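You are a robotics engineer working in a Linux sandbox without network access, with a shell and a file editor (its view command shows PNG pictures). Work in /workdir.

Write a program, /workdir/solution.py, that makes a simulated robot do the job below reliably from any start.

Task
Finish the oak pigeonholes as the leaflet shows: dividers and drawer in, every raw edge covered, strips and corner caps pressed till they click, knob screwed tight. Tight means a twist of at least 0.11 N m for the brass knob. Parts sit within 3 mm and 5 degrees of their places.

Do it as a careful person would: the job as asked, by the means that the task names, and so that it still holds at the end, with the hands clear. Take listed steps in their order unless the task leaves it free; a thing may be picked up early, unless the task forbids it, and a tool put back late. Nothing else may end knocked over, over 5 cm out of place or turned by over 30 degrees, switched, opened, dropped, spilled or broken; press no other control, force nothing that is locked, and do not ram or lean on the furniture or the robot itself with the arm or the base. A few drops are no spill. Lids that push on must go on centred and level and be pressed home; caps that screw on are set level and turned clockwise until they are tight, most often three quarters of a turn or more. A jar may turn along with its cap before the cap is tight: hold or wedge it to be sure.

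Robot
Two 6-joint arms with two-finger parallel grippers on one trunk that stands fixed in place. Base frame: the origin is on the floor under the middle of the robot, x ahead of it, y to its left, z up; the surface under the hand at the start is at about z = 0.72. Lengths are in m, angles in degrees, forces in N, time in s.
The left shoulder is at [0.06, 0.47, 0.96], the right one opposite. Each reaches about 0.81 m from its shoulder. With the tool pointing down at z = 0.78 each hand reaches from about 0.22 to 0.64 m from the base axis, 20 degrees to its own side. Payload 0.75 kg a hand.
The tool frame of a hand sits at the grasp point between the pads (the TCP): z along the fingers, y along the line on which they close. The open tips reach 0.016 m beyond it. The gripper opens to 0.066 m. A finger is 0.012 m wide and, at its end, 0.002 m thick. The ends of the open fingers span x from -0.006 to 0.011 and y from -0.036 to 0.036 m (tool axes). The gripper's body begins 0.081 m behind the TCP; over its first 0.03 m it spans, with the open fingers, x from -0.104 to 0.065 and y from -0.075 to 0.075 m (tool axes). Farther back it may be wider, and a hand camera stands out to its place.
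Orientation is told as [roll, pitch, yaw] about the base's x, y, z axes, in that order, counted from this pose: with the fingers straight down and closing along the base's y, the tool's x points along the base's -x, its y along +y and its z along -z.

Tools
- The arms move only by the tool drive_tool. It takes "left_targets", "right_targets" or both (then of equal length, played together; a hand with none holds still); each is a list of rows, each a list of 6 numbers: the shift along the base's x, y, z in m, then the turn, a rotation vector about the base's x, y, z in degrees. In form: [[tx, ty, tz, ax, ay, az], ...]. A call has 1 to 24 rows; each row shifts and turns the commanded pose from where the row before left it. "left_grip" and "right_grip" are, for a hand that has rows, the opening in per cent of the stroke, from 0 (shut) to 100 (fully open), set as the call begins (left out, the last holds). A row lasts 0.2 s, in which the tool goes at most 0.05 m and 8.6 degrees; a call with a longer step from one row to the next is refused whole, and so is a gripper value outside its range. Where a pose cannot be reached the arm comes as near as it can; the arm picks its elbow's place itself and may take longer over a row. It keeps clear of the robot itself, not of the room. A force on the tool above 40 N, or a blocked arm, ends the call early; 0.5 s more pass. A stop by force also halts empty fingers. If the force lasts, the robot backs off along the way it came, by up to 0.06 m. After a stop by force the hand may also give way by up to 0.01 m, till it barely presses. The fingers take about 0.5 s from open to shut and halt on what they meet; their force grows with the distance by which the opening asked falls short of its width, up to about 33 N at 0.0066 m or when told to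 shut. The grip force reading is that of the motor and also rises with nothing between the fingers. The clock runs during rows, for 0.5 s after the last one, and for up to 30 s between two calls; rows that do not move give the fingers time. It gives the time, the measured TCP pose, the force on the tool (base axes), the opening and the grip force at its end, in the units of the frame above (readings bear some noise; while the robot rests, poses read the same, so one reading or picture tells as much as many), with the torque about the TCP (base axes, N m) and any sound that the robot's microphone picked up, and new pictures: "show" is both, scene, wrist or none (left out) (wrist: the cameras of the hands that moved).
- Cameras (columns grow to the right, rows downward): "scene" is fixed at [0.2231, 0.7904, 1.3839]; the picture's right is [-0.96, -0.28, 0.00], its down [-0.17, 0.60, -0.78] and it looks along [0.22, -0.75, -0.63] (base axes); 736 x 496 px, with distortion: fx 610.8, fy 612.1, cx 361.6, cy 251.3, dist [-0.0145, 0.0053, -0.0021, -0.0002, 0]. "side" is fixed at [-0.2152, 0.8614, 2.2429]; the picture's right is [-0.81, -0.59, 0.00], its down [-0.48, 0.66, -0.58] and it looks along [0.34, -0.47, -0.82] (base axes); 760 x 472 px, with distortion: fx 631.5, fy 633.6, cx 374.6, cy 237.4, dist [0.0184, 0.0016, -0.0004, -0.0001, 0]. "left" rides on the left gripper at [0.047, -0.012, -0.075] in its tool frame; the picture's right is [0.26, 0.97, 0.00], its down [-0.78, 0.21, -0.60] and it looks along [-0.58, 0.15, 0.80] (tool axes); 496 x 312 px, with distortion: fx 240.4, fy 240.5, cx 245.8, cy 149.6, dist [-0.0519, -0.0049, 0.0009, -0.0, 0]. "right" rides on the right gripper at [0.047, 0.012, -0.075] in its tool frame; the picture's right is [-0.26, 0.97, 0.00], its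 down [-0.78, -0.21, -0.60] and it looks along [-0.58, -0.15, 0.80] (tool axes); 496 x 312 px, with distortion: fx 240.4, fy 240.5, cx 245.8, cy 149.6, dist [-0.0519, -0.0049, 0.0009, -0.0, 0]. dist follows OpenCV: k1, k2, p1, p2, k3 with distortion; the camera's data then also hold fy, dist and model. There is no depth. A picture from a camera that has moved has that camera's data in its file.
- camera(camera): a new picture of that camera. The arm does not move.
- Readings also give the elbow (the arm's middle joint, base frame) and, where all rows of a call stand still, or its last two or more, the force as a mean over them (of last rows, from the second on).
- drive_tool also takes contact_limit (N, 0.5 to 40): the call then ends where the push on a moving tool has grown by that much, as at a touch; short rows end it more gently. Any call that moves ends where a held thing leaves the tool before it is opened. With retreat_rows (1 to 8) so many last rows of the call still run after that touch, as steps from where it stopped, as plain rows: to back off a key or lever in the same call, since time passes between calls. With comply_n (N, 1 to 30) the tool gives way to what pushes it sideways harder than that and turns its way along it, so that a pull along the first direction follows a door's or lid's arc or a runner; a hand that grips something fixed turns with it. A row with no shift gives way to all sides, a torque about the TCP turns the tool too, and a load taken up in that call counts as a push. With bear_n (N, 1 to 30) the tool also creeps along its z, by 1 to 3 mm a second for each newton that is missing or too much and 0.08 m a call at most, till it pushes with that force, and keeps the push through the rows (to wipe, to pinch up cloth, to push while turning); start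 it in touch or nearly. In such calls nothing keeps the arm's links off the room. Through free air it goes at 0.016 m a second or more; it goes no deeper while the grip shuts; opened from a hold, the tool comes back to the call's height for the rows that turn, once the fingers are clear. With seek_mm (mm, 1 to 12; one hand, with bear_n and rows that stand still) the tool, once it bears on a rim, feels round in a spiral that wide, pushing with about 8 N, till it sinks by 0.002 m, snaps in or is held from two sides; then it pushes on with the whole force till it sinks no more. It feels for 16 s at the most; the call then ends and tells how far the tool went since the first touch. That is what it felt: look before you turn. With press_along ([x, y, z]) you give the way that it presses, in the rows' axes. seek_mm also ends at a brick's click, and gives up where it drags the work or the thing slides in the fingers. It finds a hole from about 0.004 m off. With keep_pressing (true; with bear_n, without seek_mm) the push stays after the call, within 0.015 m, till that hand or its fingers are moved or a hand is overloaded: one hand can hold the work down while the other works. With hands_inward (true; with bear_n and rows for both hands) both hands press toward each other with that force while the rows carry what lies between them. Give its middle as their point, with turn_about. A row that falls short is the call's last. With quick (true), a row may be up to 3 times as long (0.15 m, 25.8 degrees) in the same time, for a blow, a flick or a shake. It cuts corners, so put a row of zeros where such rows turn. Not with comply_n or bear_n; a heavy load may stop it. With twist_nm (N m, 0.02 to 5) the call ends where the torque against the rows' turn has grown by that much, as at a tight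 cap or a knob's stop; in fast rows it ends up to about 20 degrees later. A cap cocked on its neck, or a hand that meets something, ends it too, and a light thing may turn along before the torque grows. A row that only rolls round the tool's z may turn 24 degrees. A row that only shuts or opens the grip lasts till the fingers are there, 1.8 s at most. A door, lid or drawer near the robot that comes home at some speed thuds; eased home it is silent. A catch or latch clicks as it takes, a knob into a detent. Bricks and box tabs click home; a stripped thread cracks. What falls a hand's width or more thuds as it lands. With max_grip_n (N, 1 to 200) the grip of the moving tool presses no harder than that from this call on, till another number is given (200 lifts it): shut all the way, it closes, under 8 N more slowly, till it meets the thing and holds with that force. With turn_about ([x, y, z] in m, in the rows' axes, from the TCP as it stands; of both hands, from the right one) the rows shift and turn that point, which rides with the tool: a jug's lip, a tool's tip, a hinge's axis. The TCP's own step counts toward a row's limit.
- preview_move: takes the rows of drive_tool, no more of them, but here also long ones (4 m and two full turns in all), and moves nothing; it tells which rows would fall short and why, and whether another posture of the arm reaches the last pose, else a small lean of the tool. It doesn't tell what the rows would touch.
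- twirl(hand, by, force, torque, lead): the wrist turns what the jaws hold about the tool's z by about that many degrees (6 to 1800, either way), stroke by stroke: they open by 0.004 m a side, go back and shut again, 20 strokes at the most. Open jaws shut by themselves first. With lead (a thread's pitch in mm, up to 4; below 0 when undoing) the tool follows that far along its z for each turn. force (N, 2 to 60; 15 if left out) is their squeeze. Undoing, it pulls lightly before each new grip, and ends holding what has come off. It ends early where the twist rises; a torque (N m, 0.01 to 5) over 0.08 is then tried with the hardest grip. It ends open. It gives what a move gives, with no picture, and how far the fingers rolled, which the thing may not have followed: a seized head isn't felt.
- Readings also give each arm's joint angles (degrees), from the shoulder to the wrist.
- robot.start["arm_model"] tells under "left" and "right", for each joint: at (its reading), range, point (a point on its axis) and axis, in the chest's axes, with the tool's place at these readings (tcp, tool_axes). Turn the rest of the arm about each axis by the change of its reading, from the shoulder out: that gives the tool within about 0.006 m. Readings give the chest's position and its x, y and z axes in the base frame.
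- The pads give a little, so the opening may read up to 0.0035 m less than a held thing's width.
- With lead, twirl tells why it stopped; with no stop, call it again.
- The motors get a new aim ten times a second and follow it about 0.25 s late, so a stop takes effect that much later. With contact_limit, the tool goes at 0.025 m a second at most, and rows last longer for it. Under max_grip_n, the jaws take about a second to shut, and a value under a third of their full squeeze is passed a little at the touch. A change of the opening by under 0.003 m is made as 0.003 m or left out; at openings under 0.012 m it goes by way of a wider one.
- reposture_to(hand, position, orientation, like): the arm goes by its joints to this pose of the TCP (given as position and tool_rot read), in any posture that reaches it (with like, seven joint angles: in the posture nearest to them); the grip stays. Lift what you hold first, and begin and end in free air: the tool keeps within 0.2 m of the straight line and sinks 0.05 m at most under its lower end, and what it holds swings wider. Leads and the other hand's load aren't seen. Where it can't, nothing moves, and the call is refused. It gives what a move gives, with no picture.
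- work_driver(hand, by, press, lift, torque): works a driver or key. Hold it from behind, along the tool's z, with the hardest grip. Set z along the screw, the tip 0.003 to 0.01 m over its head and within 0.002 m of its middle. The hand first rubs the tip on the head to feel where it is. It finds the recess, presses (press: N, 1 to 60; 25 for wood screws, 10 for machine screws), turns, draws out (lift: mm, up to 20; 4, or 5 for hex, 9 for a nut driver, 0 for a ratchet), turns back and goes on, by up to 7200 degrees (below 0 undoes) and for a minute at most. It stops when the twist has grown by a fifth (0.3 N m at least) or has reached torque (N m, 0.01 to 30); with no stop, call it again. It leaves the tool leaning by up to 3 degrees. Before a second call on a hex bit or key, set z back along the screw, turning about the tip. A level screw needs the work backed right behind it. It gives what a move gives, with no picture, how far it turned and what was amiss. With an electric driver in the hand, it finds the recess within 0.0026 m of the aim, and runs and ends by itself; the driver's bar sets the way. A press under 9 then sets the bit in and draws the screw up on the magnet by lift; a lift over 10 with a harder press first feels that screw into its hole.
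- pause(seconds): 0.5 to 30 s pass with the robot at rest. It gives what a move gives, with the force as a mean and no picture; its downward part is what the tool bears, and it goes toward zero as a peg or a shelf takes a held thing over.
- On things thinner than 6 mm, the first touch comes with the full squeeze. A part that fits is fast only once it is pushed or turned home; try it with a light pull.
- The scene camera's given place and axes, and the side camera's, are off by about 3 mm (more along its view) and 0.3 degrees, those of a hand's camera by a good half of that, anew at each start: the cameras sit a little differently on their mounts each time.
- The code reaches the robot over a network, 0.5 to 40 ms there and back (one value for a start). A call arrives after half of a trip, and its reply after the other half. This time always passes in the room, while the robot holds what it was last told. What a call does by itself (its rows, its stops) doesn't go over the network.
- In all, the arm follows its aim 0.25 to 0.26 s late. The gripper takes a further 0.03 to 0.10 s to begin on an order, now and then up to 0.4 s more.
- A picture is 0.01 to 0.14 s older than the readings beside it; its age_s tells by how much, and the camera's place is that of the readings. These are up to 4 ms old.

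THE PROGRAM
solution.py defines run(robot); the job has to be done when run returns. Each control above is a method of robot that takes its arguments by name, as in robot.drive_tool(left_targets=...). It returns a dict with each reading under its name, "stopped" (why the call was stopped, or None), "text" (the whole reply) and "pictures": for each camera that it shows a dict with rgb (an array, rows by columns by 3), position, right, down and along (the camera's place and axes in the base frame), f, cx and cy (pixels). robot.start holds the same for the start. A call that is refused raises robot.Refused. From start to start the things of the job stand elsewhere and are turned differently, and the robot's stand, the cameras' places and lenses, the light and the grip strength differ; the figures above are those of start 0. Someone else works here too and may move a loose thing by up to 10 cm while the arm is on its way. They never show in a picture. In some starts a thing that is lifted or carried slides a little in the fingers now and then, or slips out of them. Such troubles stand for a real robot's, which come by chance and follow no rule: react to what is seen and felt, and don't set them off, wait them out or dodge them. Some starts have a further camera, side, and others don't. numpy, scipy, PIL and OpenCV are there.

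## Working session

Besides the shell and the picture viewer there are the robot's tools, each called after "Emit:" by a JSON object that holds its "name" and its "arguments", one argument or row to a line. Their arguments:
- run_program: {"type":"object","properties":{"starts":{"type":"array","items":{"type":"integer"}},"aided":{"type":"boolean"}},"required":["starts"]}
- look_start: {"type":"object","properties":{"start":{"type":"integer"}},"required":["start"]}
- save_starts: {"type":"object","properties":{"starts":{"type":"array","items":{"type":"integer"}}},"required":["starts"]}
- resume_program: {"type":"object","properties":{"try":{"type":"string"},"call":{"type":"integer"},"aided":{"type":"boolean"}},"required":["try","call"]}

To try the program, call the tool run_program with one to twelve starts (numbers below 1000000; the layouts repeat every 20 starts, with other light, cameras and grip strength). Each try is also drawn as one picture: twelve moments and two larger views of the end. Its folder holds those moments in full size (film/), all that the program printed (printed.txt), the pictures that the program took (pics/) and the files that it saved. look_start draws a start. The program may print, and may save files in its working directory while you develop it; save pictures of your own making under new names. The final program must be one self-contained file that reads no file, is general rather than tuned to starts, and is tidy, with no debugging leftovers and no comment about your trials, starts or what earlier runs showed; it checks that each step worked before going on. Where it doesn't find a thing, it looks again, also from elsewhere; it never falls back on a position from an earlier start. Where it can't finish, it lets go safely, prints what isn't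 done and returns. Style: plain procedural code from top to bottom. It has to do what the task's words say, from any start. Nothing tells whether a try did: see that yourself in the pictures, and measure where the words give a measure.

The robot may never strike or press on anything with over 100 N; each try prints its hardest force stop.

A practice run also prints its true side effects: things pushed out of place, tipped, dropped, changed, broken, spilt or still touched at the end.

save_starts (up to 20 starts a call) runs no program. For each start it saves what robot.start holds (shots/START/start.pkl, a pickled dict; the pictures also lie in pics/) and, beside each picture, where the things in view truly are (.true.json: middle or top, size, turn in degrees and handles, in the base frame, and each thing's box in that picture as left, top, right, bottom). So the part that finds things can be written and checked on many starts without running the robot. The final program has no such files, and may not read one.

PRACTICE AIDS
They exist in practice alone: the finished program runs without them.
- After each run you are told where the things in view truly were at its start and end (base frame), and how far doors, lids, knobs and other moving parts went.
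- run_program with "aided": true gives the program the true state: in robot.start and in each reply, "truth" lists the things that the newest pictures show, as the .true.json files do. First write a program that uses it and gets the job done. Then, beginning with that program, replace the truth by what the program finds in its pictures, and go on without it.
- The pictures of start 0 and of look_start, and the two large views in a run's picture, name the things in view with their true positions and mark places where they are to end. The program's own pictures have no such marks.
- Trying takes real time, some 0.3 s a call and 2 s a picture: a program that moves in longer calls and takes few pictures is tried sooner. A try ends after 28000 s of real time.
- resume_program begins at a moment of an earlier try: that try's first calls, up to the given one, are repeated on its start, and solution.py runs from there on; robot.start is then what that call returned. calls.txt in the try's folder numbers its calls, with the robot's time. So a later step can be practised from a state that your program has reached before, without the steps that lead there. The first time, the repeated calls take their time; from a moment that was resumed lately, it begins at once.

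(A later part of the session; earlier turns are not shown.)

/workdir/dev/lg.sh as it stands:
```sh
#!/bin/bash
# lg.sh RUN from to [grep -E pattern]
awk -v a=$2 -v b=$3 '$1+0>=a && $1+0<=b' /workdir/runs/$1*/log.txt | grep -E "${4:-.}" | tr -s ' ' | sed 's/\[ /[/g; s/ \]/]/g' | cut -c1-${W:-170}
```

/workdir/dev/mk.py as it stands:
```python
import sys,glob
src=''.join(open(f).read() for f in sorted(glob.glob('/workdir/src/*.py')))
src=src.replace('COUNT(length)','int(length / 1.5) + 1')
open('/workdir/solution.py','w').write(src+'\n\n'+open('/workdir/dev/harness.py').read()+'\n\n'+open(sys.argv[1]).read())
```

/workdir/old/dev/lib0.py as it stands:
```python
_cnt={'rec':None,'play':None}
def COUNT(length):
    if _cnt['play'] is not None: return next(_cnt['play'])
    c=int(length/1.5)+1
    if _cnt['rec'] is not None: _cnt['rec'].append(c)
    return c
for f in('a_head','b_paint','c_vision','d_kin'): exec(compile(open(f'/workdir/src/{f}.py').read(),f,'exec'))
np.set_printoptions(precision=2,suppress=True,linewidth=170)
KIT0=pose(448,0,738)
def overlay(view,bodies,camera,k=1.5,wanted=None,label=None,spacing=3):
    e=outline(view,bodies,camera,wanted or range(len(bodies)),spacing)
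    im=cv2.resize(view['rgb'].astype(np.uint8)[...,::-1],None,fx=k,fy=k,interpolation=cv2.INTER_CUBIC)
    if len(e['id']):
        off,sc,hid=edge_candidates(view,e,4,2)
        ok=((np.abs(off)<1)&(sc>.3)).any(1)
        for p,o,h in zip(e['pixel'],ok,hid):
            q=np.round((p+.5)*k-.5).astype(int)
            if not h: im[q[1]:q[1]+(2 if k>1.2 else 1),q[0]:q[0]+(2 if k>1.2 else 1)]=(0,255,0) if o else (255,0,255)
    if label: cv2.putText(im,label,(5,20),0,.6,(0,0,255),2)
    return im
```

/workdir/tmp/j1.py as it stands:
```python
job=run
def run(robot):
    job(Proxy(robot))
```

```bash
cd /workdir; mkdir -p old/src_ctx7 && cp src/* old/src_ctx7/; python3 dev/mk.py tmp/j1.py && python3 -c "import ast;ast.parse(open('solution.py').read())" && (python3 -m pyflakes solution.py 2>/dev/null | head); time python3 tmp/p.py | tail -40
```

```text
left upright           0.63 ('left', 36, 0, 20, 0, 0, [385, 557]) [ 0.  47.5] ['3/9/71', '3/11/35', '3/17/23']
right upright          3.42 ('left', 36, 0, 5, 0, 180, [452, 543]) [-152.    0.] ['3/4/71', '3/14/57', '3/21/47']
right upright          0.33 ('right', 36, 180, 10, 0, 180, [487, 558]) [  0.  -47.5] ['3/18/61', '3/16/59', '3/20/49']
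middle divider         0.74 ('left', 36, 0, 20, 0, 180, [470, 563]) [-32.   0.] ['3/14/62', '3/9/46', '3/21/35']
right divider          3.44 ('left', 36, 0, 5, 0, 180, [542, 543]) [-152.    0.] ['3/4/71', '3/18/55', '3/21/59']
right divider          0.32 ('right', 36, 180, 10, 0, 180, [487, 551]) [ 32.   -94.95] ['3/18/61', '3/16/59', '3/12/46']
left divider           3.37 ('left', 22, 0, 5, -5, 180, [418, 582]) [32.   94.95] ['3/18/61', '3/7/55', '3/21/45']
far right cap          4.75 ('left', 7.7, 0, 0, 0, 270, [297, 462]) [-102.    142.45] ['3/4/71', '3/17/51', '3/21/28']
far right cap          1.63 ('right', 7.7, 180, 35, 0, 180, [561, 491]) [ 102.   -142.45] ['3/17/60', '3/17/44', '3/18/19', '3/10/38']
near right cap         3.25 ('left', 7.7, 270, 40, 0, 0, [282, 573]) [-102.   -142.45] ['3/12/61', '3/17/47', '3/22/20', '3/9/26']
far left cap           0.77 ('left', 7.7, 0, 15, 0, 0, [288, 567]) [102.   142.45] ['3/4/71', '3/16/24', '3/15/16', '3/9/55']
near left cap          0.19 ('left', 7.7, 0, 0, 0, 270, [358, 462]) [-102.    142.45] ['3/4/71', '3/11/54', '3/21/35', '3/10/51']
far strip              4.62 ('right', 6.4, 0, 40, -21, 0, [315, 579]) [102.   0.] ['3/11/51', '3/11/27', '4/33/20', '3/13/31']
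near strip             0.13 ('right', 6.4, 0, 0, 0, 0, [464, 551]) [-102.    0.] ['3/4/71', '3/12/31', '3/20/50', '3/9/62']
left wall strip        6.06 ('right', 6.4, 0, 35, -7, 0, [273, 571]) [ 0.  47.5] ['3/4/71', '3/12/25', '3/20/21']
left wall strip        0.6 ('left', 6.4, 0, 15, 0, 0, [560, 491]) [  0.   142.45] ['3/16/57', '3/12/65', '3/9/42', '3/10/53']
left upright strip     2.43 ('right', 6.4, 0, 35, -7, 0, [250, 571]) [ 0.  47.5] ['3/10/59', '3/10/20', '3/21/18', '3/12/43']
right upright strip    0.27 ('right', 6.4, 0, 10, 0, 0, [318, 550]) [  0.  -47.5] ['3/4/71', '3/15/39', '3/15/22', '3/11/66']
right wall strip       0.09 ('right', 6.4, 0, 0, 0, 0, [346, 513]) [   0.   -142.45] ['3/4/71', '3/14/53', '3/14/35', '3/10/56']
left divider strip     4.05 ('right', 6.4, 0, 10, -3, 0, [497, 559]) [-32.   0.] ['3/4/71', '3/9/56', '3/20/46']
left divider strip     0.71 ('left', 6.4, 180, 20, 0, 0, [555, 538]) [32.   94.95] ['3/17/65', '3/17/59', '3/8/47', '3/11/59']
middle divider strip   0.32 ('right', 6.4, 0, 10, -3, 0, [484, 559]) [-32.   0.] ['3/11/59', '3/9/57', '3/20/43', '3/10/60']
right divider strip    0.19 ('right', 6.4, 0, 5, 0, 0, [497, 555]) [ 32.   -94.95] ['3/4/71', '3/15/59', '3/20/50', '3/12/65']
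drawer                 0.62 ('left', 8, 0, 20, 0, 0, [412, 553]) [-66.   0.] ['3/11/64', '3/8/45', '3/19/38', '3/9/54']
knob                   0.26 ('left', 9, 315, 15, 0, 0, [335, 544]) [-66.   0.] ['3/4/71', '3/10/37', '3/14/18']
real	0m5.795s
user	0m5.945s
sys	0m0.036s
```

Emit:
{"name": "run_program", "arguments": {
  "starts": [34,35,36,37,38,39,40,41]
}}

```text
start 34: the program ran to its end; ended at 206 s after 134 calls; force stops 0; side effects: none; picture: runs/029_start34/film.png
truly, at the start (base frame, m): upright divider middle [0.503, 0.375, 0.768], turned -90.0 degrees; upright divider middle [0.503, 0.325, 0.768], turned -90.0 degrees; short divider middle [0.558, 0.275, 0.768], turned 0.0 degrees; short divider middle [0.448, 0.275, 0.768], turned 0.0 degrees; short divider middle [0.558, 0.225, 0.768], turned 0.0 degrees; little drawer middle [0.443, 0.21, 0.784], turned 0.0 degrees; corner cap middle [0.338, 0.375, 0.739], turned -90.0 degrees; corner cap middle [0.338, 0.333, 0.739], turned -90.0 degrees; corner cap middle [0.338, 0.291, 0.739], turned -90.0 degrees; corner cap middle [0.338, 0.249, 0.739], turned -90.0 degrees; long edge strip middle [0.448, -0.22, 0.747], turned 0.0 degrees; medium edge strip middle [0.398, -0.298, 0.747], turned -90.0 degrees; medium edge strip middle [0.398, -0.376, 0.747], turned -90.0 degrees; long edge strip middle [0.448, -0.259, 0.747], turned 0.0 degrees; medium edge strip middle [0.398, -0.337, 0.747], turned -90.0 degrees; medium edge strip middle [0.398, -0.415, 0.747], turned -90.0 degrees
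truly, at the end (base frame, m): upright divider middle [0.452, 0.03, 0.786], turned -90.0 degrees; upright divider middle [0.452, -0.064, 0.786], turned 90.0 degrees; short divider middle [0.558, 0.274, 0.768], turned 0.0 degrees; short divider middle [0.448, 0.274, 0.768], turned 0.0 degrees; short divider middle [0.558, 0.224, 0.768], turned 0.0 degrees; little drawer middle [0.443, 0.209, 0.784], turned 0.0 degrees; corner cap middle [0.338, 0.374, 0.739], turned -90.0 degrees; corner cap middle [0.338, 0.332, 0.739], turned -90.0 degrees; corner cap middle [0.338, 0.29, 0.739], turned -90.0 degrees; corner cap middle [0.338, 0.248, 0.739], turned -90.0 degrees; long edge strip middle [0.447, -0.221, 0.747], turned 0.0 degrees; medium edge strip middle [0.397, -0.299, 0.747], turned -90.0 degrees; medium edge strip middle [0.397, -0.377, 0.747], turned -90.0 degrees; long edge strip middle [0.447, -0.26, 0.747], turned 0.0 degrees; medium edge strip middle [0.397, -0.338, 0.747], turned -90.0 degrees; medium edge strip middle [0.397, -0.416, 0.747], turned -90.0 degrees
Stopped: the right upright sticks. Not done: right upright, middle divider, right divider, left divider, far right cap, near right cap, far left cap, near left cap, far strip, near strip, left wall strip, left upright strip, right upright strip, right wall strip, left divider strip, middle divider strip, right divider strip, drawer, knob, tightening the knob.

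start 35: the program ran to its end; ended at 1163 s after 738 calls; force stops 0; side effects: none; picture: runs/029_start35/film.png
truly, at the start (base frame, m): upright divider middle [0.503, 0.375, 0.768], turned -90.0 degrees; upright divider middle [0.503, 0.325, 0.768], turned -90.0 degrees; short divider middle [0.558, 0.275, 0.768], turned 0.0 degrees; short divider middle [0.448, 0.275, 0.768], turned 0.0 degrees; short divider middle [0.558, 0.225, 0.768], turned 0.0 degrees; little drawer middle [0.443, 0.21, 0.784], turned 0.0 degrees; corner cap middle [0.338, 0.375, 0.739], turned -90.0 degrees; corner cap middle [0.338, 0.333, 0.739], turned -90.0 degrees; corner cap middle [0.338, 0.291, 0.739], turned -90.0 degrees; corner cap middle [0.338, 0.249, 0.739], turned -90.0 degrees; long edge strip middle [0.448, -0.22, 0.747], turned 0.0 degrees; medium edge strip middle [0.398, -0.298, 0.747], turned -90.0 degrees; medium edge strip middle [0.398, -0.376, 0.747], turned -90.0 degrees; long edge strip middle [0.448, -0.259, 0.747], turned 0.0 degrees; medium edge strip middle [0.398, -0.337, 0.747], turned -90.0 degrees; medium edge strip middle [0.398, -0.415, 0.747], turned -90.0 degrees
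truly, at the end (base frame, m): upright divider middle [0.452, 0.033, 0.786], turned -90.0 degrees; upright divider middle [0.453, -0.062, 0.786], turned 90.0 degrees; short divider middle [0.42, -0.015, 0.786], turned -90.0 degrees; short divider middle [0.484, 0.08, 0.786], turned 90.0 degrees; short divider middle [0.484, -0.109, 0.786], turned -90.0 degrees; little drawer middle [0.356, 0.273, 0.765], turned 92.0 degrees; corner cap middle [0.554, -0.158, 0.829], turned 90.0 degrees; corner cap middle [0.35, -0.157, 0.829], turned -90.0 degrees; corner cap middle [0.554, 0.127, 0.829], turned -89.0 degrees; corner cap middle [0.35, 0.128, 0.829], turned -180.0 degrees; long edge strip middle [0.35, -0.015, 0.829], turned 90.0 degrees; medium edge strip middle [0.452, 0.128, 0.829], turned -90.0 degrees; medium edge strip middle [0.453, -0.062, 0.829], turned -90.0 degrees; long edge strip middle [0.554, -0.015, 0.829], turned 90.0 degrees; medium edge strip middle [0.452, 0.033, 0.829], turned -90.0 degrees; medium edge strip middle [0.452, -0.157, 0.829], turned -90.0 degrees
the drawer slipped out of the left hand
Stopped: the drawer doesn't get home. Not done: drawer, knob, tightening the knob.

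start 36: the program ran to its end; ended at 353 s after 212 calls; force stops 0; side effects: none; picture: runs/029_start36/film.png
truly, at the start (base frame, m): upright divider middle [0.503, 0.375, 0.768], turned -90.0 degrees; upright divider middle [0.503, 0.325, 0.768], turned -90.0 degrees; short divider middle [0.558, 0.275, 0.768], turned 0.0 degrees; short divider middle [0.448, 0.275, 0.768], turned 0.0 degrees; short divider middle [0.558, 0.225, 0.768], turned 0.0 degrees; little drawer middle [0.443, 0.21, 0.784], turned 0.0 degrees; corner cap middle [0.338, 0.375, 0.739], turned -90.0 degrees; corner cap middle [0.338, 0.333, 0.739], turned -90.0 degrees; corner cap middle [0.338, 0.291, 0.739], turned -90.0 degrees; corner cap middle [0.338, 0.249, 0.739], turned -90.0 degrees; long edge strip middle [0.448, -0.22, 0.747], turned 0.0 degrees; medium edge strip middle [0.398, -0.298, 0.747], turned -90.0 degrees; medium edge strip middle [0.398, -0.376, 0.747], turned -90.0 degrees; long edge strip middle [0.448, -0.259, 0.747], turned 0.0 degrees; medium edge strip middle [0.398, -0.337, 0.747], turned -90.0 degrees; medium edge strip middle [0.398, -0.415, 0.747], turned -90.0 degrees
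truly, at the end (base frame, m): upright divider middle [0.453, 0.033, 0.786], turned -90.0 degrees; upright divider middle [0.452, -0.063, 0.786], turned 90.0 degrees; short divider middle [0.302, -0.019, 0.78], turned -92.0 degrees; short divider middle [0.448, 0.275, 0.768], turned 0.0 degrees; short divider middle [0.558, 0.225, 0.768], turned 0.0 degrees; little drawer middle [0.443, 0.21, 0.784], turned 0.0 degrees; corner cap middle [0.338, 0.375, 0.739], turned -90.0 degrees; corner cap middle [0.338, 0.333, 0.739], turned -90.0 degrees; corner cap middle [0.338, 0.291, 0.739], turned -90.0 degrees; corner cap middle [0.338, 0.249, 0.739], turned -90.0 degrees; long edge strip middle [0.448, -0.22, 0.747], turned 0.0 degrees; medium edge strip middle [0.398, -0.298, 0.747], turned -90.0 degrees; medium edge strip middle [0.398, -0.376, 0.747], turned -90.0 degrees; long edge strip middle [0.448, -0.259, 0.747], turned 0.0 degrees; medium edge strip middle [0.398, -0.337, 0.747], turned -90.0 degrees; medium edge strip middle [0.398, -0.415, 0.747], turned -90.0 degrees
Stopped: the middle divider doesn't go in. Not done: middle divider, right divider, left divider, far right cap, near right cap, far left cap, near left cap, far strip, near strip, left wall strip, left upright strip, right upright strip, right wall strip, left divider strip, middle divider strip, right divider strip, drawer, knob, tightening the knob.

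start 37: the program ran to its end; ended at 1365 s after 797 calls; force stops 0; side effects: none; picture: runs/029_start37/film.png
truly, at the start (base frame, m): upright divider middle [0.503, 0.375, 0.768], turned -90.0 degrees; upright divider middle [0.503, 0.325, 0.768], turned -90.0 degrees; short divider middle [0.558, 0.275, 0.768], turned 0.0 degrees; short divider middle [0.448, 0.275, 0.768], turned 0.0 degrees; short divider middle [0.558, 0.225, 0.768], turned 0.0 degrees; little drawer middle [0.443, 0.21, 0.784], turned 0.0 degrees; corner cap middle [0.338, 0.375, 0.739], turned -90.0 degrees; corner cap middle [0.338, 0.333, 0.739], turned -90.0 degrees; corner cap middle [0.338, 0.291, 0.739], turned -90.0 degrees; corner cap middle [0.338, 0.249, 0.739], turned -90.0 degrees; long edge strip middle [0.448, -0.22, 0.747], turned 0.0 degrees; medium edge strip middle [0.398, -0.298, 0.747], turned -90.0 degrees; medium edge strip middle [0.398, -0.376, 0.747], turned -90.0 degrees; long edge strip middle [0.448, -0.259, 0.747], turned 0.0 degrees; medium edge strip middle [0.398, -0.337, 0.747], turned -90.0 degrees; medium edge strip middle [0.398, -0.415, 0.747], turned -90.0 degrees
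truly, at the end (base frame, m): upright divider middle [0.453, 0.034, 0.786], turned -90.0 degrees; upright divider middle [0.453, -0.062, 0.786], turned 90.0 degrees; short divider middle [0.421, -0.014, 0.786], turned -90.0 degrees; short divider middle [0.484, 0.081, 0.786], turned 90.0 degrees; short divider middle [0.484, -0.109, 0.786], turned -90.0 degrees; little drawer middle [0.387, -0.014, 0.79], turned -92.0 degrees; corner cap middle [0.554, -0.157, 0.829], turned 90.0 degrees; corner cap middle [0.35, -0.157, 0.829], turned -91.0 degrees; corner cap middle [0.554, 0.128, 0.829], turned -91.0 degrees; corner cap middle [0.35, 0.128, 0.829], turned -180.0 degrees; long edge strip middle [0.35, -0.014, 0.829], turned 90.0 degrees; medium edge strip middle [0.452, 0.128, 0.829], turned -90.0 degrees; medium edge strip middle [0.453, -0.062, 0.829], turned -90.0 degrees; long edge strip middle [0.554, -0.014, 0.829], turned 90.0 degrees; medium edge strip middle [0.453, 0.034, 0.829], turned -90.0 degrees; medium edge strip middle [0.452, -0.157, 0.829], turned -90.0 degrees
The pigeonholes are finished.

start 38: the program ran to its end; ended at 993 s after 618 calls; force stops 0; side effects: none; picture: runs/029_start38/film.png
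truly, at the start (base frame, m): upright divider middle [0.503, 0.375, 0.768], turned -90.0 degrees; upright divider middle [0.503, 0.325, 0.768], turned -90.0 degrees; short divider middle [0.558, 0.275, 0.768], turned 0.0 degrees; short divider middle [0.448, 0.275, 0.768], turned 0.0 degrees; short divider middle [0.558, 0.225, 0.768], turned 0.0 degrees; little drawer middle [0.443, 0.21, 0.784], turned 0.0 degrees; corner cap middle [0.338, 0.375, 0.739], turned -90.0 degrees; corner cap middle [0.338, 0.333, 0.739], turned -90.0 degrees; corner cap middle [0.338, 0.291, 0.739], turned -90.0 degrees; corner cap middle [0.338, 0.249, 0.739], turned -90.0 degrees; long edge strip middle [0.448, -0.22, 0.747], turned 0.0 degrees; medium edge strip middle [0.398, -0.298, 0.747], turned -90.0 degrees; medium edge strip middle [0.398, -0.376, 0.747], turned -90.0 degrees; long edge strip middle [0.448, -0.259, 0.747], turned 0.0 degrees; medium edge strip middle [0.398, -0.337, 0.747], turned -90.0 degrees; medium edge strip middle [0.398, -0.415, 0.747], turned -90.0 degrees
truly, at the end (base frame, m): upright divider middle [0.452, 0.032, 0.786], turned -90.0 degrees; upright divider middle [0.452, -0.062, 0.786], turned 90.0 degrees; short divider middle [0.42, -0.015, 0.786], turned -90.0 degrees; short divider middle [0.485, 0.08, 0.786], turned 90.0 degrees; short divider middle [0.484, -0.11, 0.786], turned -90.0 degrees; little drawer middle [0.443, 0.21, 0.784], turned 0.0 degrees; corner cap middle [0.554, -0.157, 0.829], turned 90.0 degrees; corner cap middle [0.35, -0.157, 0.829], turned -90.0 degrees; corner cap middle [0.554, 0.128, 0.829], turned -90.0 degrees; corner cap middle [0.35, 0.128, 0.829], turned -180.0 degrees; long edge strip middle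 [0.35, -0.015, 0.829], turned 90.0 degrees; medium edge strip middle [0.452, 0.128, 0.829], turned -90.0 degrees; medium edge strip middle [0.452, -0.062, 0.829], turned -90.0 degrees; long edge strip middle [0.554, -0.015, 0.829], turned 90.0 degrees; medium edge strip middle [0.452, 0.032, 0.829], turned -90.0 degrees; medium edge strip middle [0.452, -0.157, 0.829], turned -90.0 degrees
the middle divider strip slipped out of the right hand
Stopped: no hand can take the middle divider strip to its place. Not done: middle divider strip, right divider strip, drawer, knob, tightening the knob.

start 39: the program ran to its end; ended at 1431 s after 854 calls; force stops 0; side effects: none; picture: runs/029_start39/film.png
truly, at the start (base frame, m): upright divider middle [0.503, 0.375, 0.768], turned -90.0 degrees; upright divider middle [0.503, 0.325, 0.768], turned -90.0 degrees; short divider middle [0.558, 0.275, 0.768], turned 0.0 degrees; short divider middle [0.448, 0.275, 0.768], turned 0.0 degrees; short divider middle [0.558, 0.225, 0.768], turned 0.0 degrees; little drawer middle [0.443, 0.21, 0.784], turned 0.0 degrees; corner cap middle [0.338, 0.375, 0.739], turned -90.0 degrees; corner cap middle [0.338, 0.333, 0.739], turned -90.0 degrees; corner cap middle [0.338, 0.291, 0.739], turned -90.0 degrees; corner cap middle [0.338, 0.249, 0.739], turned -90.0 degrees; long edge strip middle [0.448, -0.22, 0.747], turned 0.0 degrees; medium edge strip middle [0.398, -0.298, 0.747], turned -90.0 degrees; medium edge strip middle [0.398, -0.376, 0.747], turned -90.0 degrees; long edge strip middle [0.448, -0.259, 0.747], turned 0.0 degrees; medium edge strip middle [0.398, -0.337, 0.747], turned -90.0 degrees; medium edge strip middle [0.398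, -0.415, 0.747], turned -90.0 degrees
truly, at the end (base frame, m): upright divider middle [0.453, 0.033, 0.786], turned -90.0 degrees; upright divider middle [0.453, -0.062, 0.786], turned 90.0 degrees; short divider middle [0.421, -0.014, 0.786], turned -90.0 degrees; short divider middle [0.484, 0.081, 0.786], turned 90.0 degrees; short divider middle [0.484, -0.11, 0.786], turned -90.0 degrees; little drawer middle [0.387, -0.015, 0.79], turned -91.0 degrees; corner cap middle [0.554, -0.157, 0.829], turned 90.0 degrees; corner cap middle [0.35, -0.157, 0.829], turned -90.0 degrees; corner cap middle [0.554, 0.128, 0.829], turned -91.0 degrees; corner cap middle [0.35, 0.128, 0.829], turned -180.0 degrees; long edge strip middle [0.35, -0.014, 0.829], turned 90.0 degrees; medium edge strip middle [0.452, 0.128, 0.829], turned -90.0 degrees; medium edge strip middle [0.453, -0.062, 0.829], turned -90.0 degrees; long edge strip middle [0.554, -0.014, 0.829], turned 90.0 degrees; medium edge strip middle [0.453, 0.033, 0.829], turned -90.0 degrees; medium edge strip middle [0.452, -0.157, 0.829], turned -90.0 degrees
The pigeonholes are finished.

start 40: the program ran to its end; ended at 1309 s after 763 calls; force stops 0; side effects: none; picture: runs/029_start40/film.png
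truly, at the start (base frame, m): upright divider middle [0.503, 0.375, 0.768], turned -90.0 degrees; upright divider middle [0.503, 0.325, 0.768], turned -90.0 degrees; short divider middle [0.558, 0.275, 0.768], turned 0.0 degrees; short divider middle [0.448, 0.275, 0.768], turned 0.0 degrees; short divider middle [0.558, 0.225, 0.768], turned 0.0 degrees; little drawer middle [0.443, 0.21, 0.784], turned 0.0 degrees; corner cap middle [0.338, 0.375, 0.739], turned -90.0 degrees; corner cap middle [0.338, 0.333, 0.739], turned -90.0 degrees; corner cap middle [0.338, 0.291, 0.739], turned -90.0 degrees; corner cap middle [0.338, 0.249, 0.739], turned -90.0 degrees; long edge strip middle [0.448, -0.22, 0.747], turned 0.0 degrees; medium edge strip middle [0.398, -0.298, 0.747], turned -90.0 degrees; medium edge strip middle [0.398, -0.376, 0.747], turned -90.0 degrees; long edge strip middle [0.448, -0.259, 0.747], turned 0.0 degrees; medium edge strip middle [0.398, -0.337, 0.747], turned -90.0 degrees; medium edge strip middle [0.398, -0.415, 0.747], turned -90.0 degrees
truly, at the end (base frame, m): upright divider middle [0.453, 0.033, 0.786], turned -90.0 degrees; upright divider middle [0.452, -0.063, 0.786], turned 90.0 degrees; short divider middle [0.421, -0.015, 0.786], turned -90.0 degrees; short divider middle [0.484, 0.081, 0.786], turned 90.0 degrees; short divider middle [0.484, -0.11, 0.786], turned -90.0 degrees; little drawer middle [0.387, -0.015, 0.79], turned -92.0 degrees; corner cap middle [0.554, -0.157, 0.829], turned 89.0 degrees; corner cap middle [0.35, -0.157, 0.829], turned -90.0 degrees; corner cap middle [0.555, 0.128, 0.829], turned -90.0 degrees; corner cap middle [0.351, 0.128, 0.829], turned 180.0 degrees; long edge strip middle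 [0.35, -0.015, 0.829], turned 90.0 degrees; medium edge strip middle [0.452, 0.128, 0.829], turned -90.0 degrees; medium edge strip middle [0.452, -0.063, 0.829], turned -90.0 degrees; long edge strip middle [0.554, -0.015, 0.829], turned 90.0 degrees; medium edge strip middle [0.453, 0.033, 0.829], turned -90.0 degrees; medium edge strip middle [0.452, -0.157, 0.829], turned -90.0 degrees
The pigeonholes are finished.

start 41: the program ran to its end; ended at 1332 s after 784 calls; force stops 0; side effects: none; picture: runs/029_start41/film.png
truly, at the start (base frame, m): upright divider middle [0.503, 0.375, 0.768], turned -90.0 degrees; upright divider middle [0.503, 0.325, 0.768], turned -90.0 degrees; short divider middle [0.558, 0.275, 0.768], turned 0.0 degrees; short divider middle [0.448, 0.275, 0.768], turned 0.0 degrees; short divider middle [0.558, 0.225, 0.768], turned 0.0 degrees; little drawer middle [0.443, 0.21, 0.784], turned 0.0 degrees; corner cap middle [0.338, 0.375, 0.739], turned -90.0 degrees; corner cap middle [0.338, 0.333, 0.739], turned -90.0 degrees; corner cap middle [0.338, 0.291, 0.739], turned -90.0 degrees; corner cap middle [0.338, 0.249, 0.739], turned -90.0 degrees; long edge strip middle [0.448, -0.22, 0.747], turned 0.0 degrees; medium edge strip middle [0.398, -0.298, 0.747], turned -90.0 degrees; medium edge strip middle [0.398, -0.376, 0.747], turned -90.0 degrees; long edge strip middle [0.448, -0.259, 0.747], turned 0.0 degrees; medium edge strip middle [0.398, -0.337, 0.747], turned -90.0 degrees; medium edge strip middle [0.398, -0.415, 0.747], turned -90.0 degrees
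truly, at the end (base frame, m): upright divider middle [0.454, 0.033, 0.786], turned -90.0 degrees; upright divider middle [0.453, -0.062, 0.786], turned 90.0 degrees; short divider middle [0.422, -0.015, 0.786], turned -91.0 degrees; short divider middle [0.485, 0.08, 0.786], turned 90.0 degrees; short divider middle [0.484, -0.11, 0.786], turned -90.0 degrees; little drawer middle [0.387, -0.014, 0.79], turned -92.0 degrees; corner cap middle [0.554, -0.158, 0.829], turned 90.0 degrees; corner cap middle [0.35, -0.157, 0.829], turned -90.0 degrees; corner cap middle [0.555, 0.127, 0.829], turned -1.0 degrees; corner cap middle [0.351, 0.128, 0.829], turned 180.0 degrees; long edge strip middle [0.351, -0.014, 0.829], turned 90.0 degrees; medium edge strip middle [0.453, 0.128, 0.829], turned -90.0 degrees; medium edge strip middle [0.453, -0.062, 0.829], turned -90.0 degrees; long edge strip middle [0.555, -0.015, 0.829], turned 90.0 degrees; medium edge strip middle [0.454, 0.033, 0.829], turned -90.0 degrees; medium edge strip middle [0.452, -0.157, 0.829], turned -90.0 degrees
The pigeonholes are finished.
```

```bash
cd /workdir; W=200 dev/lg.sh 029_start34 60 140 'PLAN|grip|level|entered|guide|SLID|\*\*\*|CHECK' | tail -90
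```

```text
61 grip right upright 15.4 [-0.36 0.46 0.43 0.04 -0.21 0.04]
70 == CHECK staged right upright clock 106.0 real 160 cpu 8
70 PLAN right upright ('right', 36, 180, 10, 0, 180, [484, 554]) True
78 grip right upright 15.4 [-1.53 -0.96 -1.18 -0.14 0.21 -0.23]
85 guide [-2.5 -3. -2.5 1. 1.] [0.7 26.05 -1.78 -19.88 1.67 0.13] [-1.1, -0.1, 0.3]
86 guide [1.2 -3. -2.5 1. 1.] [3.92 26.64 -3.42 -20.16 1.71 -0.01] [5.9, 5.1, -3.3]
87 guide [1.2 -3. -3. 0. 1.] [1.37 27.74 -6.43 -19.83 -0.29 0.09] [-4.2, -4.2, -1.2]
88 guide [0.8 0.8 -3.5 0. 1.] [1.51 28.79 -7.07 -20.13 -0.25 -0.05] [5.3, 7.0, -2.4]
89 guide [0. 0.2 -5. 0. 0.] [1.17 1.42 -7.97 -0.02 -0.76 -0.05] [-4.8, -6.2, -2.8]
89 level right upright 6.68 of 5
90 guide [-1.2 -0.83 -11.5 0. 0. 0.03] [0.64 0.18 -14.96 0.28 -0.55 -0.02] [-2.4, -3.5, -0.9]
91 entered right upright 14.91 of 11
92 guide [-0.59 -0.59 -20.91 0. 0. 0.22] [0.6 0.82 -16.54 -0.22 -0.42 -0.02] [-7.6, -7.5, 5.5]
93 guide [-1.08 -2.05 -11.83 0. 0. 0.14] [-2.59 -0.33 -5.48 -0.24 -0.13 -0.08] [-2.8, -3.9, -4.3]
94 guide [-1.08 -2.05 -21.83 0. 0. 0.14] [-2.28 -0.89 -16.57 -0.23 -0.02 -0.01] [-0.9, -1.7, 7.2]
95 guide [0.7 0.9 -12.54 0. 0. 0.09] [-1.75 -0.45 -16.09 -0.33 0.08 0.01] [9.0, 9.1, -8.6]
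96 guide [0.7 0.9 -22.54 0. 0. 0.09] [-1.8 -0.27 -16.93 -0.53 0.28 0.04] [3.3, 1.9, 6.9]
97 guide [1.2 -1.23 -12.46 0. 0. 0.03] [-1.4 -0.16 -9.14 -0.13 -0.12 -0.2] [0.6, -0.6, -4.8]
98 guide [1.2 -1.23 -22.46 0. 0. 0.03] [-1.18 -0.58 -16.72 -0.52 0.38 -0.16] [-0.2, 0.2, 7.6]
99 guide [1.2 2.47 -12.07 0. 0. 0.11] [-0.95 0.56 -15.87 -0.42 0.08 -0.07] [6.8, 8.8, -8.7]
100 guide [1.2 2.47 -22.07 0. 0. 0.11] [-0.8 1.19 -16.83 -0.82 0.27 -0.01] [-2.7, -1.0, 5.2]
101 guide [0.4 0.5 -12.36 0. 0. 0.47] [-1.36 1.74 -8.64 -0.25 -0.04 0.32] [1.9, 0.3, -4.2]
102 guide [0.4 0.5 -22.36 0. 0. 0.47] [-1.02 1.19 -16.65 -0.24 0.17 0.3] [-0.7, 0.7, 11.1]
103 guide [1.8 0.5 -12.36 0. 0. -0.3] [-0.39 1.43 -10.6 -0.22 -0.12 -0.38] [1.7, 0.4, -5.8]
104 guide [1.8 0.5 -22.36 0. 0. -0.3] [-0.49 0.87 -15.86 -0.5 0.29 -0.65] [2.1, 1.3, 11.4]
105 guide [2. -0.49 -11.37 0. 0. -0.19] [-0.16 1. -8.99 -0.12 -0.02 -0.29] [0.5, 0.1, -4.4]
106 guide [2. -0.49 -21.37 0. 0. -0.19] [-0.51 0.06 -15.71 -0.2 0.2 -0.59] [-2.1, -2.8, 6.3]
107 guide [0.4 0.55 -11.39 0. 0. 0.64] [-1.24 1.15 -9.58 -0.44 -0.34 0.07] [5.1, 7.1, -3.8]
108 guide [0.4 0.55 -21.39 0. 0. 0.64] [-0.86 1.29 -15.41 -0.44 -0.04 0.25] [-0.6, 0.0, 6.1]
109 guide [2.32 -1.66 -11.35 0. 0. 0.54] [-0.59 0.84 -8.96 -0.05 -0.13 0.2] [0.1, -0.4, -4.8]
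110 guide [2.32 -1.66 -21.35 0. 0. 0.54] [-0.71 0.54 -15.61 -0.24 0.17 0.22] [1.6, 1.1, 6.9]
111 guide [-0.4 0.49 -11.31 0. 0. -0.11] [-0.88 1.01 -8.77 -0.33 -0.13 -0.15] [0.4, 1.7, -4.7]
112 guide [-0.4 0.49 -21.31 0. 0. -0.11] [-0.98 0.59 -15.48 -0.51 -0.13 -0.33] [-0.4, 0.1, 6.2]
113 guide [0.24 0.39 -11.26 0. 0. 0.13] [-1.2 0.64 -8.44 -0.14 -0.24 0.03] [3.8, 6.3, -2.7]
114 guide [0.24 0.39 -21.26 0. 0. 0.13] [-1.18 0.98 -15.18 -0.53 -0.14 -0.02] [-1.1, -0.7, 5.1]
115 guide [0.73 -1.29 -11. 0. 0. 0.09] [-1.3 0.15 -6.14 -0.22 -0.23 -0.35] [0.8, -1.1, -4.0]
116 guide [0.73 -1.29 -20.94 0. 0. 0.09] [-0.96 0.03 -15.36 -0.31 -0.02 -0.36] [-1.4, -2.1, 6.0]
117 guide [1. 0.89 -11.32 0. 0. 0.27] [-0.57 1.5 -9.43 -0.04 -0.13 0.01] [-0.5, 1.1, -4.2]
118 guide [1. 0.89 -21.32 0. 0. 0.27] [-1.03 0.93 -15.57 -0.34 0.07 0.14] [-0.2, 1.4, 8.3]
119 guide [1.2 -2.13 -11.46 0. 0. 0.07] [-0.55 -0.1 -6.43 -0.03 -0.02 -0.28] [-1.4, -2.6, -3.9]
120 guide [1.2 -2.13 -21.46 0. 0. 0.07] [-0.8 -0.33 -15.25 -0.11 0.19 -0.39] [1.0, -0.5, 7.9]
121 guide [1.2 1.42 -11. 0. 0. 0.28] [-0.51 0.6 -14.82 -0.32 -0.23 -0.15] [8.3, 11.1, -8.4]
122 guide [1.2 1.42 -20.94 0. 0. 0.28] [-0.73 0.84 -15.59 -0.72 0.06 -0.08] [0.9, 2.9, 7.1]
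123 guide [0.4 0.28 -11.48 0. 0. 0.62] [-0.9 1.44 -9.12 -0.26 -0.25 0.45] [0.2, 1.1, -4.6]
124 guide [0.4 0.28 -21.48 0. 0. 0.62] [-0.98 1.59 -15.34 -0.35 -0.15 0.55] [-1.5, 1.6, 9.1]
125 guide [1.49 0.22 -11.09 0. 0. -0.36] [-0.57 0.37 -8.22 -0.32 -0.13 -0.43] [6.0, 8.3, -2.4]
126 guide [1.49 0.22 -21.09 0. 0. -0.36] [-0.4 0.31 -15.18 -0.6 0.18 -0.5] [2.0, 2.4, 9.1]
127 guide [2. -0.22 -11. 0. 0. -0.32] [-0.08 0.64 -8.71 -0.22 -0.13 -0.25] [1.1, -0.1, -4.8]
128 guide [2. -0.22 -20.87 0. 0. -0.32] [-0.33 0.04 -14.84 -0.4 0.08 -0.53] [1.5, 0.7, 7.4]
129 guide [0.4 0.9 -11. 0. 0. 0.53] [-0.7 1.82 -8.11 -0.26 -0.26 0.56] [-0.9, -0.6, -4.9]
130 guide [0.4 0.9 -20.71 0. 0. 0.53] [-0.7 1.5 -14.92 -0.44 -0.25 0.28] [-0.2, 0.7, 7.8]
130 == CHECK failed clock 199.5 real 340 cpu 11
```

```bash
cd /workdir; for s in 37 39 40 41; do echo == $s; W=170 dev/lg.sh 029_start$s 600 900 'knob |nip|crack|see knob' | tail -22; done
```

```text
== 37
725 knob turned 175.12 23.4 [2.01 -0.11 -1.01 -1.27 -0.38 -175.17] [0.01, -0.07, 0.13] None 
731 knob gripped 701.48 23.4 [-0.31 -0.29 -2.22 -0.52 0. -0.07] [-0.16, 0.19, 0.06]
732 knob turned 175.43 23.4 [-0.16 0.52 -2.12 -0.24 -0.83 -175.38] [0.22, -0.18, 0.08] None 
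739 knob gripped 876.91 23.4 [-0.02 0.93 0.45 0.27 0.04 -0.06] [0.03, 0.07, 0.04]
740 knob turned 175.38 23.4 [1.79 -0.83 6.05 -0.72 0.62 -175.82] [-0.05, -0.07, 0.11] None 
746 knob gripped 1052.29 23.4 [1.33 1.06 -0.3 0.04 -0.39 0.29] [-0.11, 0.07, -0.08]
747 knob turned 175.71 23.4 [0.35 1.88 0.1 -0.01 -0.02 -175.23] [-0.06, 0.01, 0.07] None 
753 knob gripped 1228.0 23.4 [1.12 0.49 -0.11 0.28 0.01 0.22] [-0.13, 0.01, 0.0]
754 knob turned 175.51 23.4 [1.57 1.29 -0.66 -0.61 -0.14 -175.4] [0.14, -0.06, 0.07] None 
759 knob gripped 1403.51 23.4 [0.67 -1.14 1.37 -0.05 0.02 -0.35] [0.0, -0.05, -0.04]
760 knob turned 175.25 23.4 [-1.28 -1.11 4.33 -0.24 -0.17 -175.49] [0.12, -0.18, 0.08] None 
764 knob gripped 1578.76 23.4 [-0.86 1.01 2.85 -0.09 -0.2 -1.01] [-0.06, -0.04, -0.02]
765 knob turned 175.83 23.4 [-0.69 -1.26 6.77 0.22 -0.41 -176.64] [0.07, -0.06, 0.09] None 
770 knob gripped 1754.58 23.4 [-0.91 0.61 -1.72 0.17 0.08 -0.25] [-0.35, 0.17, -0.03]
771 knob turned 174.98 23.4 [-0.51 -1.5 -1.23 -0.47 -0.04 -175.23] [0.26, -0.36, 0.11] None 
777 knob gripped 1929.56 23.4 [0.79 -0.78 1.24 -0.1 -0.1 0.11] [0.08, -0.01, 0.06]
778 knob turned 140.32 23.4 [-0.92 1.12 1.16 -0.7 -0.97 -139.69] [0.08, -0.05, 0.07] None 
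784 knob gripped 2069.88 23.4 [-0.65 -0.58 -0.72 -0.26 0.05 0.2] [0.09, 0.0, 0.02]
787 knob turned 100.39 23.4 [0.16 -0.17 -0.55 -0.75 -0.67 -100.08] [0.1, -0.05, -0.01] stopped in row 4 (right hand): the torque grew by the amount asked; the commanded p
788 nip 10.67 0.17 
789 nip 11.13 0.48 
793 see knob [0.45 -0.34 1.05 -0.01 -0.03 -0.] 32 41
== 39
798 knob gripped 878.57 23.2 [-0.48 0.76 -0.35 -0.12 0.16 -0.17] [0.05, 0.01, -0.07]
799 knob turned 175.14 23.2 [-0.81 0.05 -0.16 -0.36 -0.06 -175.33] [0.02, -0.1, 0.1] None 
803 knob gripped 1053.72 23.2 [0.99 -0.52 -0.96 -0.08 -0.22 -0.96] [0.0, -0.12, -0.03]
804 knob turned 175.42 23.2 [-0.36 1.7 -0.82 -0.25 0.82 -176.25] [0.1, -0.08, 0.06] None 
808 knob gripped 1229.14 23.2 [1.29 -0.14 -0.33 -0.08 -0.38 -1.82] [-0.31, 0.22, 0.01]
809 knob turned 174.83 23.2 [0.27 -0.06 -0.37 -0.29 0.14 -176.58] [0.01, -0.14, 0.09] None 
814 knob gripped 1403.97 23.2 [0.84 -0.6 0.04 -0.14 -0.11 -0.54] [-0.02, -0.03, -0.04]
815 knob turned 175.21 23.2 [-0.59 -0.61 0.49 -0.56 0.33 -175.7] [0.0, 0.02, 0.09] None 
820 knob gripped 1579.18 23.2 [-1.67 -0.44 -2.12 -0.21 0.23 -0.16] [0.08, -0.09, -0.06]
821 knob turned 175.12 23.2 [-1.12 0.41 -2.34 -0.39 0.04 -175.12] [0.21, -0.12, 0.09] None 
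826 knob gripped 1754.3 23.2 [1.06 0.55 1.37 -0.05 -0.12 0.18] [0.01, 0.1, -0.03]
827 knob turned 175.21 23.2 [0.55 1.05 2.05 0. 0.34 -175.11] [0.02, 0.04, 0.1] None 
832 knob gripped 1929.51 23.2 [-0.04 -0.37 -0.23 0.08 -0. -0.05] [-0.11, 0.05, -0.04]
833 knob turned 139.78 23.2 [0.22 1.08 -0.69 -0.49 0.46 -139.82] [0.04, -0.03, 0.1] None 
839 knob gripped 2069.29 23.2 [0.07 0.6 0.92 0.07 -0.12 0.22] [0.01, 0.04, -0.05]
841 knob turned 88.8 23.2 [0.4 1.85 7.43 -0.02 -0.48 -88.24] [-0.08, 0.05, -0.09] stopped in row 23 (right hand): the torque grew by the amount asked; the commanded pose 
842 nip -0.54 0.09 
843 nip -0.24 0.24 
844 nip 0.88 0.25 
845 nip 1.79 0.25 
846 nip 3.16 0.28 
850 see knob [-0.14 -0.61 1.31 -0.05 -0.01 -0.] 36 40
== 40
704 knob gripped 701.58 23.2 [0.15 -1.25 3.1 -0.32 -0.32 -1.18] [0.07, -0.04, -0.06]
705 knob turned 175.36 23.2 [-0.71 -0.52 3.07 -0.05 -0.08 -176.27] [0.09, -0.01, 0.12] None 
709 knob gripped 876.94 23.5 [-0.52 -1.7 3.16 -0.32 -0.46 -1.86] [0.11, -0.07, -0.02]
710 knob turned 175.18 23.5 [-1.42 -0.9 6.08 -0.31 -0.22 -176.91] [0.04, -0.02, 0.04] None 
715 knob gripped 1052.12 23.5 [-0.5 -0.2 -0.31 -0.27 0.13 0.1] [-0.04, 0.0, -0.06]
716 knob turned 174.98 23.2 [0.92 1.34 0.61 -0.93 -0.18 -174.92] [0.24, -0.22, 0.11] None 
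721 knob gripped 1227.1 23.5 [-0.18 -0.85 -0.43 0.09 -0. -0.] [-0.05, 0.11, -0.03]
722 knob turned 175.15 23.5 [-1.24 1.31 7.2 -0.66 -0.31 -175.02] [0.11, -0.21, 0.08] None 
728 knob gripped 1402.25 23.5 [0.2 0.13 0.55 0.56 -0.25 -0.1] [0.04, -0.01, -0.06]
729 knob turned 175.14 23.5 [-0.33 -1.12 3.43 -0.66 0.26 -175.4] [0.06, -0.02, 0.08] None 
734 knob gripped 1577.39 23.5 [0.36 0.04 -0.41 -0.22 -0.2 0.24] [0.09, -0.12, -0.07]
735 knob turned 175.22 23.5 [-0.81 1.96 -0.62 -0.05 0.06 -174.91] [0.08, -0.09, 0.07] None 
739 knob gripped 1752.61 23.5 [0.04 0.73 -1.99 -0.05 -0.3 0.22] [-0.04, 0.04, -0.09]
740 knob turned 175.24 23.5 [-0.62 0.11 -2.29 -0.36 -0.63 -175.37] [0.15, -0.18, 0.11] None 
744 knob gripped 1927.85 23.5 [-0.11 0.56 -1.76 -0.38 0.06 -0.88] [-0.35, 0.27, -0.04]
745 knob turned 140.99 23.5 [-0.72 0.27 -1.73 -0.57 -0.49 -141.86] [-0.04, 0.01, 0.09] None 
750 knob gripped 2068.84 23.5 [0.27 -0.02 0.29 0.01 -0.32 0.34] [-0.05, 0.07, -0.02]
752 knob turned 87.37 23.5 [-0.52 -1.18 0.98 0.4 0.03 -87.13] [0.03, -0.08, -0.02] stopped in row 22 (right hand): the torque grew by the amount asked; the commanded pose
753 nip -3.84 0.07 
754 nip -3.12 0.25 
755 nip -2.14 0.29 
759 see knob [0.31 -0.04 1.17 0.02 0.01 -0.] 31 41
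== 41
721 knob turned 174.99 22.9 [0.62 -0.26 -3.71 -0.15 0.01 -175.12] [-0.02, -0.1, 0.08] None 
727 knob gripped 702.07 23.4 [-0.16 0.83 1. 0.14 -0.03 0.08] [0.12, 0.02, 0.08]
728 knob turned 175.81 23.4 [0.83 0.91 1.18 -0.33 0.47 -175.94] [-0.04, -0.16, 0.08] None 
732 knob gripped 877.87 23.4 [-0.98 0.46 -1.65 -0.27 0.45 -0.92] [-0.2, 0.12, -0.03]
733 knob turned 175.27 23.4 [1.21 0.73 -2.41 -0.58 0.36 -176.5] [0.2, -0.13, 0.06] None 
737 knob gripped 1053.14 23.4 [-1.26 0.98 -1.33 -0.07 0.47 -1.4] [-0.33, 0.21, -0.05]
738 knob turned 175.26 23.4 [1.6 0.09 -1.9 -0.5 0.19 -176.98] [0.05, -0.13, 0.07] None 
743 knob gripped 1228.4 23.4 [-0.39 -1.27 -2.13 -0.3 0.06 -0.13] [0.03, -0.08, -0.05]
744 knob turned 175.48 23.4 [-0.16 -1.35 -2.34 -0.08 -0.08 -175.81] [0.26, -0.03, 0.05] None 
748 knob gripped 1403.88 23.4 [0.68 0.65 1.19 -0.37 -0.22 -1.08] [-0.1, 0.02, -0.02]
749 knob turned 175.27 23.4 [0.14 -1.3 1.99 0.4 -0.02 -176.02] [0.04, -0.07, 0.07] None 
754 knob gripped 1579.14 23.4 [-0.7 -0. -1.03 0.12 0.26 -0.04] [0.19, -0.15, -0.06]
755 knob turned 175.33 23.4 [0.82 -0.65 -1.75 -0.15 -0.33 -175.31] [0.16, -0.28, 0.09] None 
760 knob gripped 1754.48 23.4 [0.5 0.47 2.78 0.12 -0.12 0.12] [0.09, 0.01, -0.02]
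761 knob turned 175.74 23.4 [1.71 -0.36 6.8 0.28 -0.02 -175.7] [-0.01, 0.0, 0.08] None 
766 knob gripped 1930.22 23.4 [-0.82 -0.98 -2.77 -0.04 0.13 -0.25] [0.0, -0.07, -0.03]
767 knob turned 139.17 23.4 [1.38 -1.06 -3.45 -0.04 0. -139.6] [0.24, -0.14, 0.1] None 
772 knob gripped 2069.39 23.4 [0.72 -0.6 2.28 -0.07 0.25 -0.24] [0.12, -0.03, -0.06]
774 knob turned 83.85 23.4 [0.99 0.24 5.06 -0.11 0.18 -83.92] [-0.02, 0.06, -0.02] stopped in row 20 (right hand): the torque grew by the amount asked; the commanded pose
775 nip -3.7 0.05 
776 nip -2.72 0.27 
780 see knob [-0.06 -0.17 1.8 -0.01 0. 0.] 32 41
```

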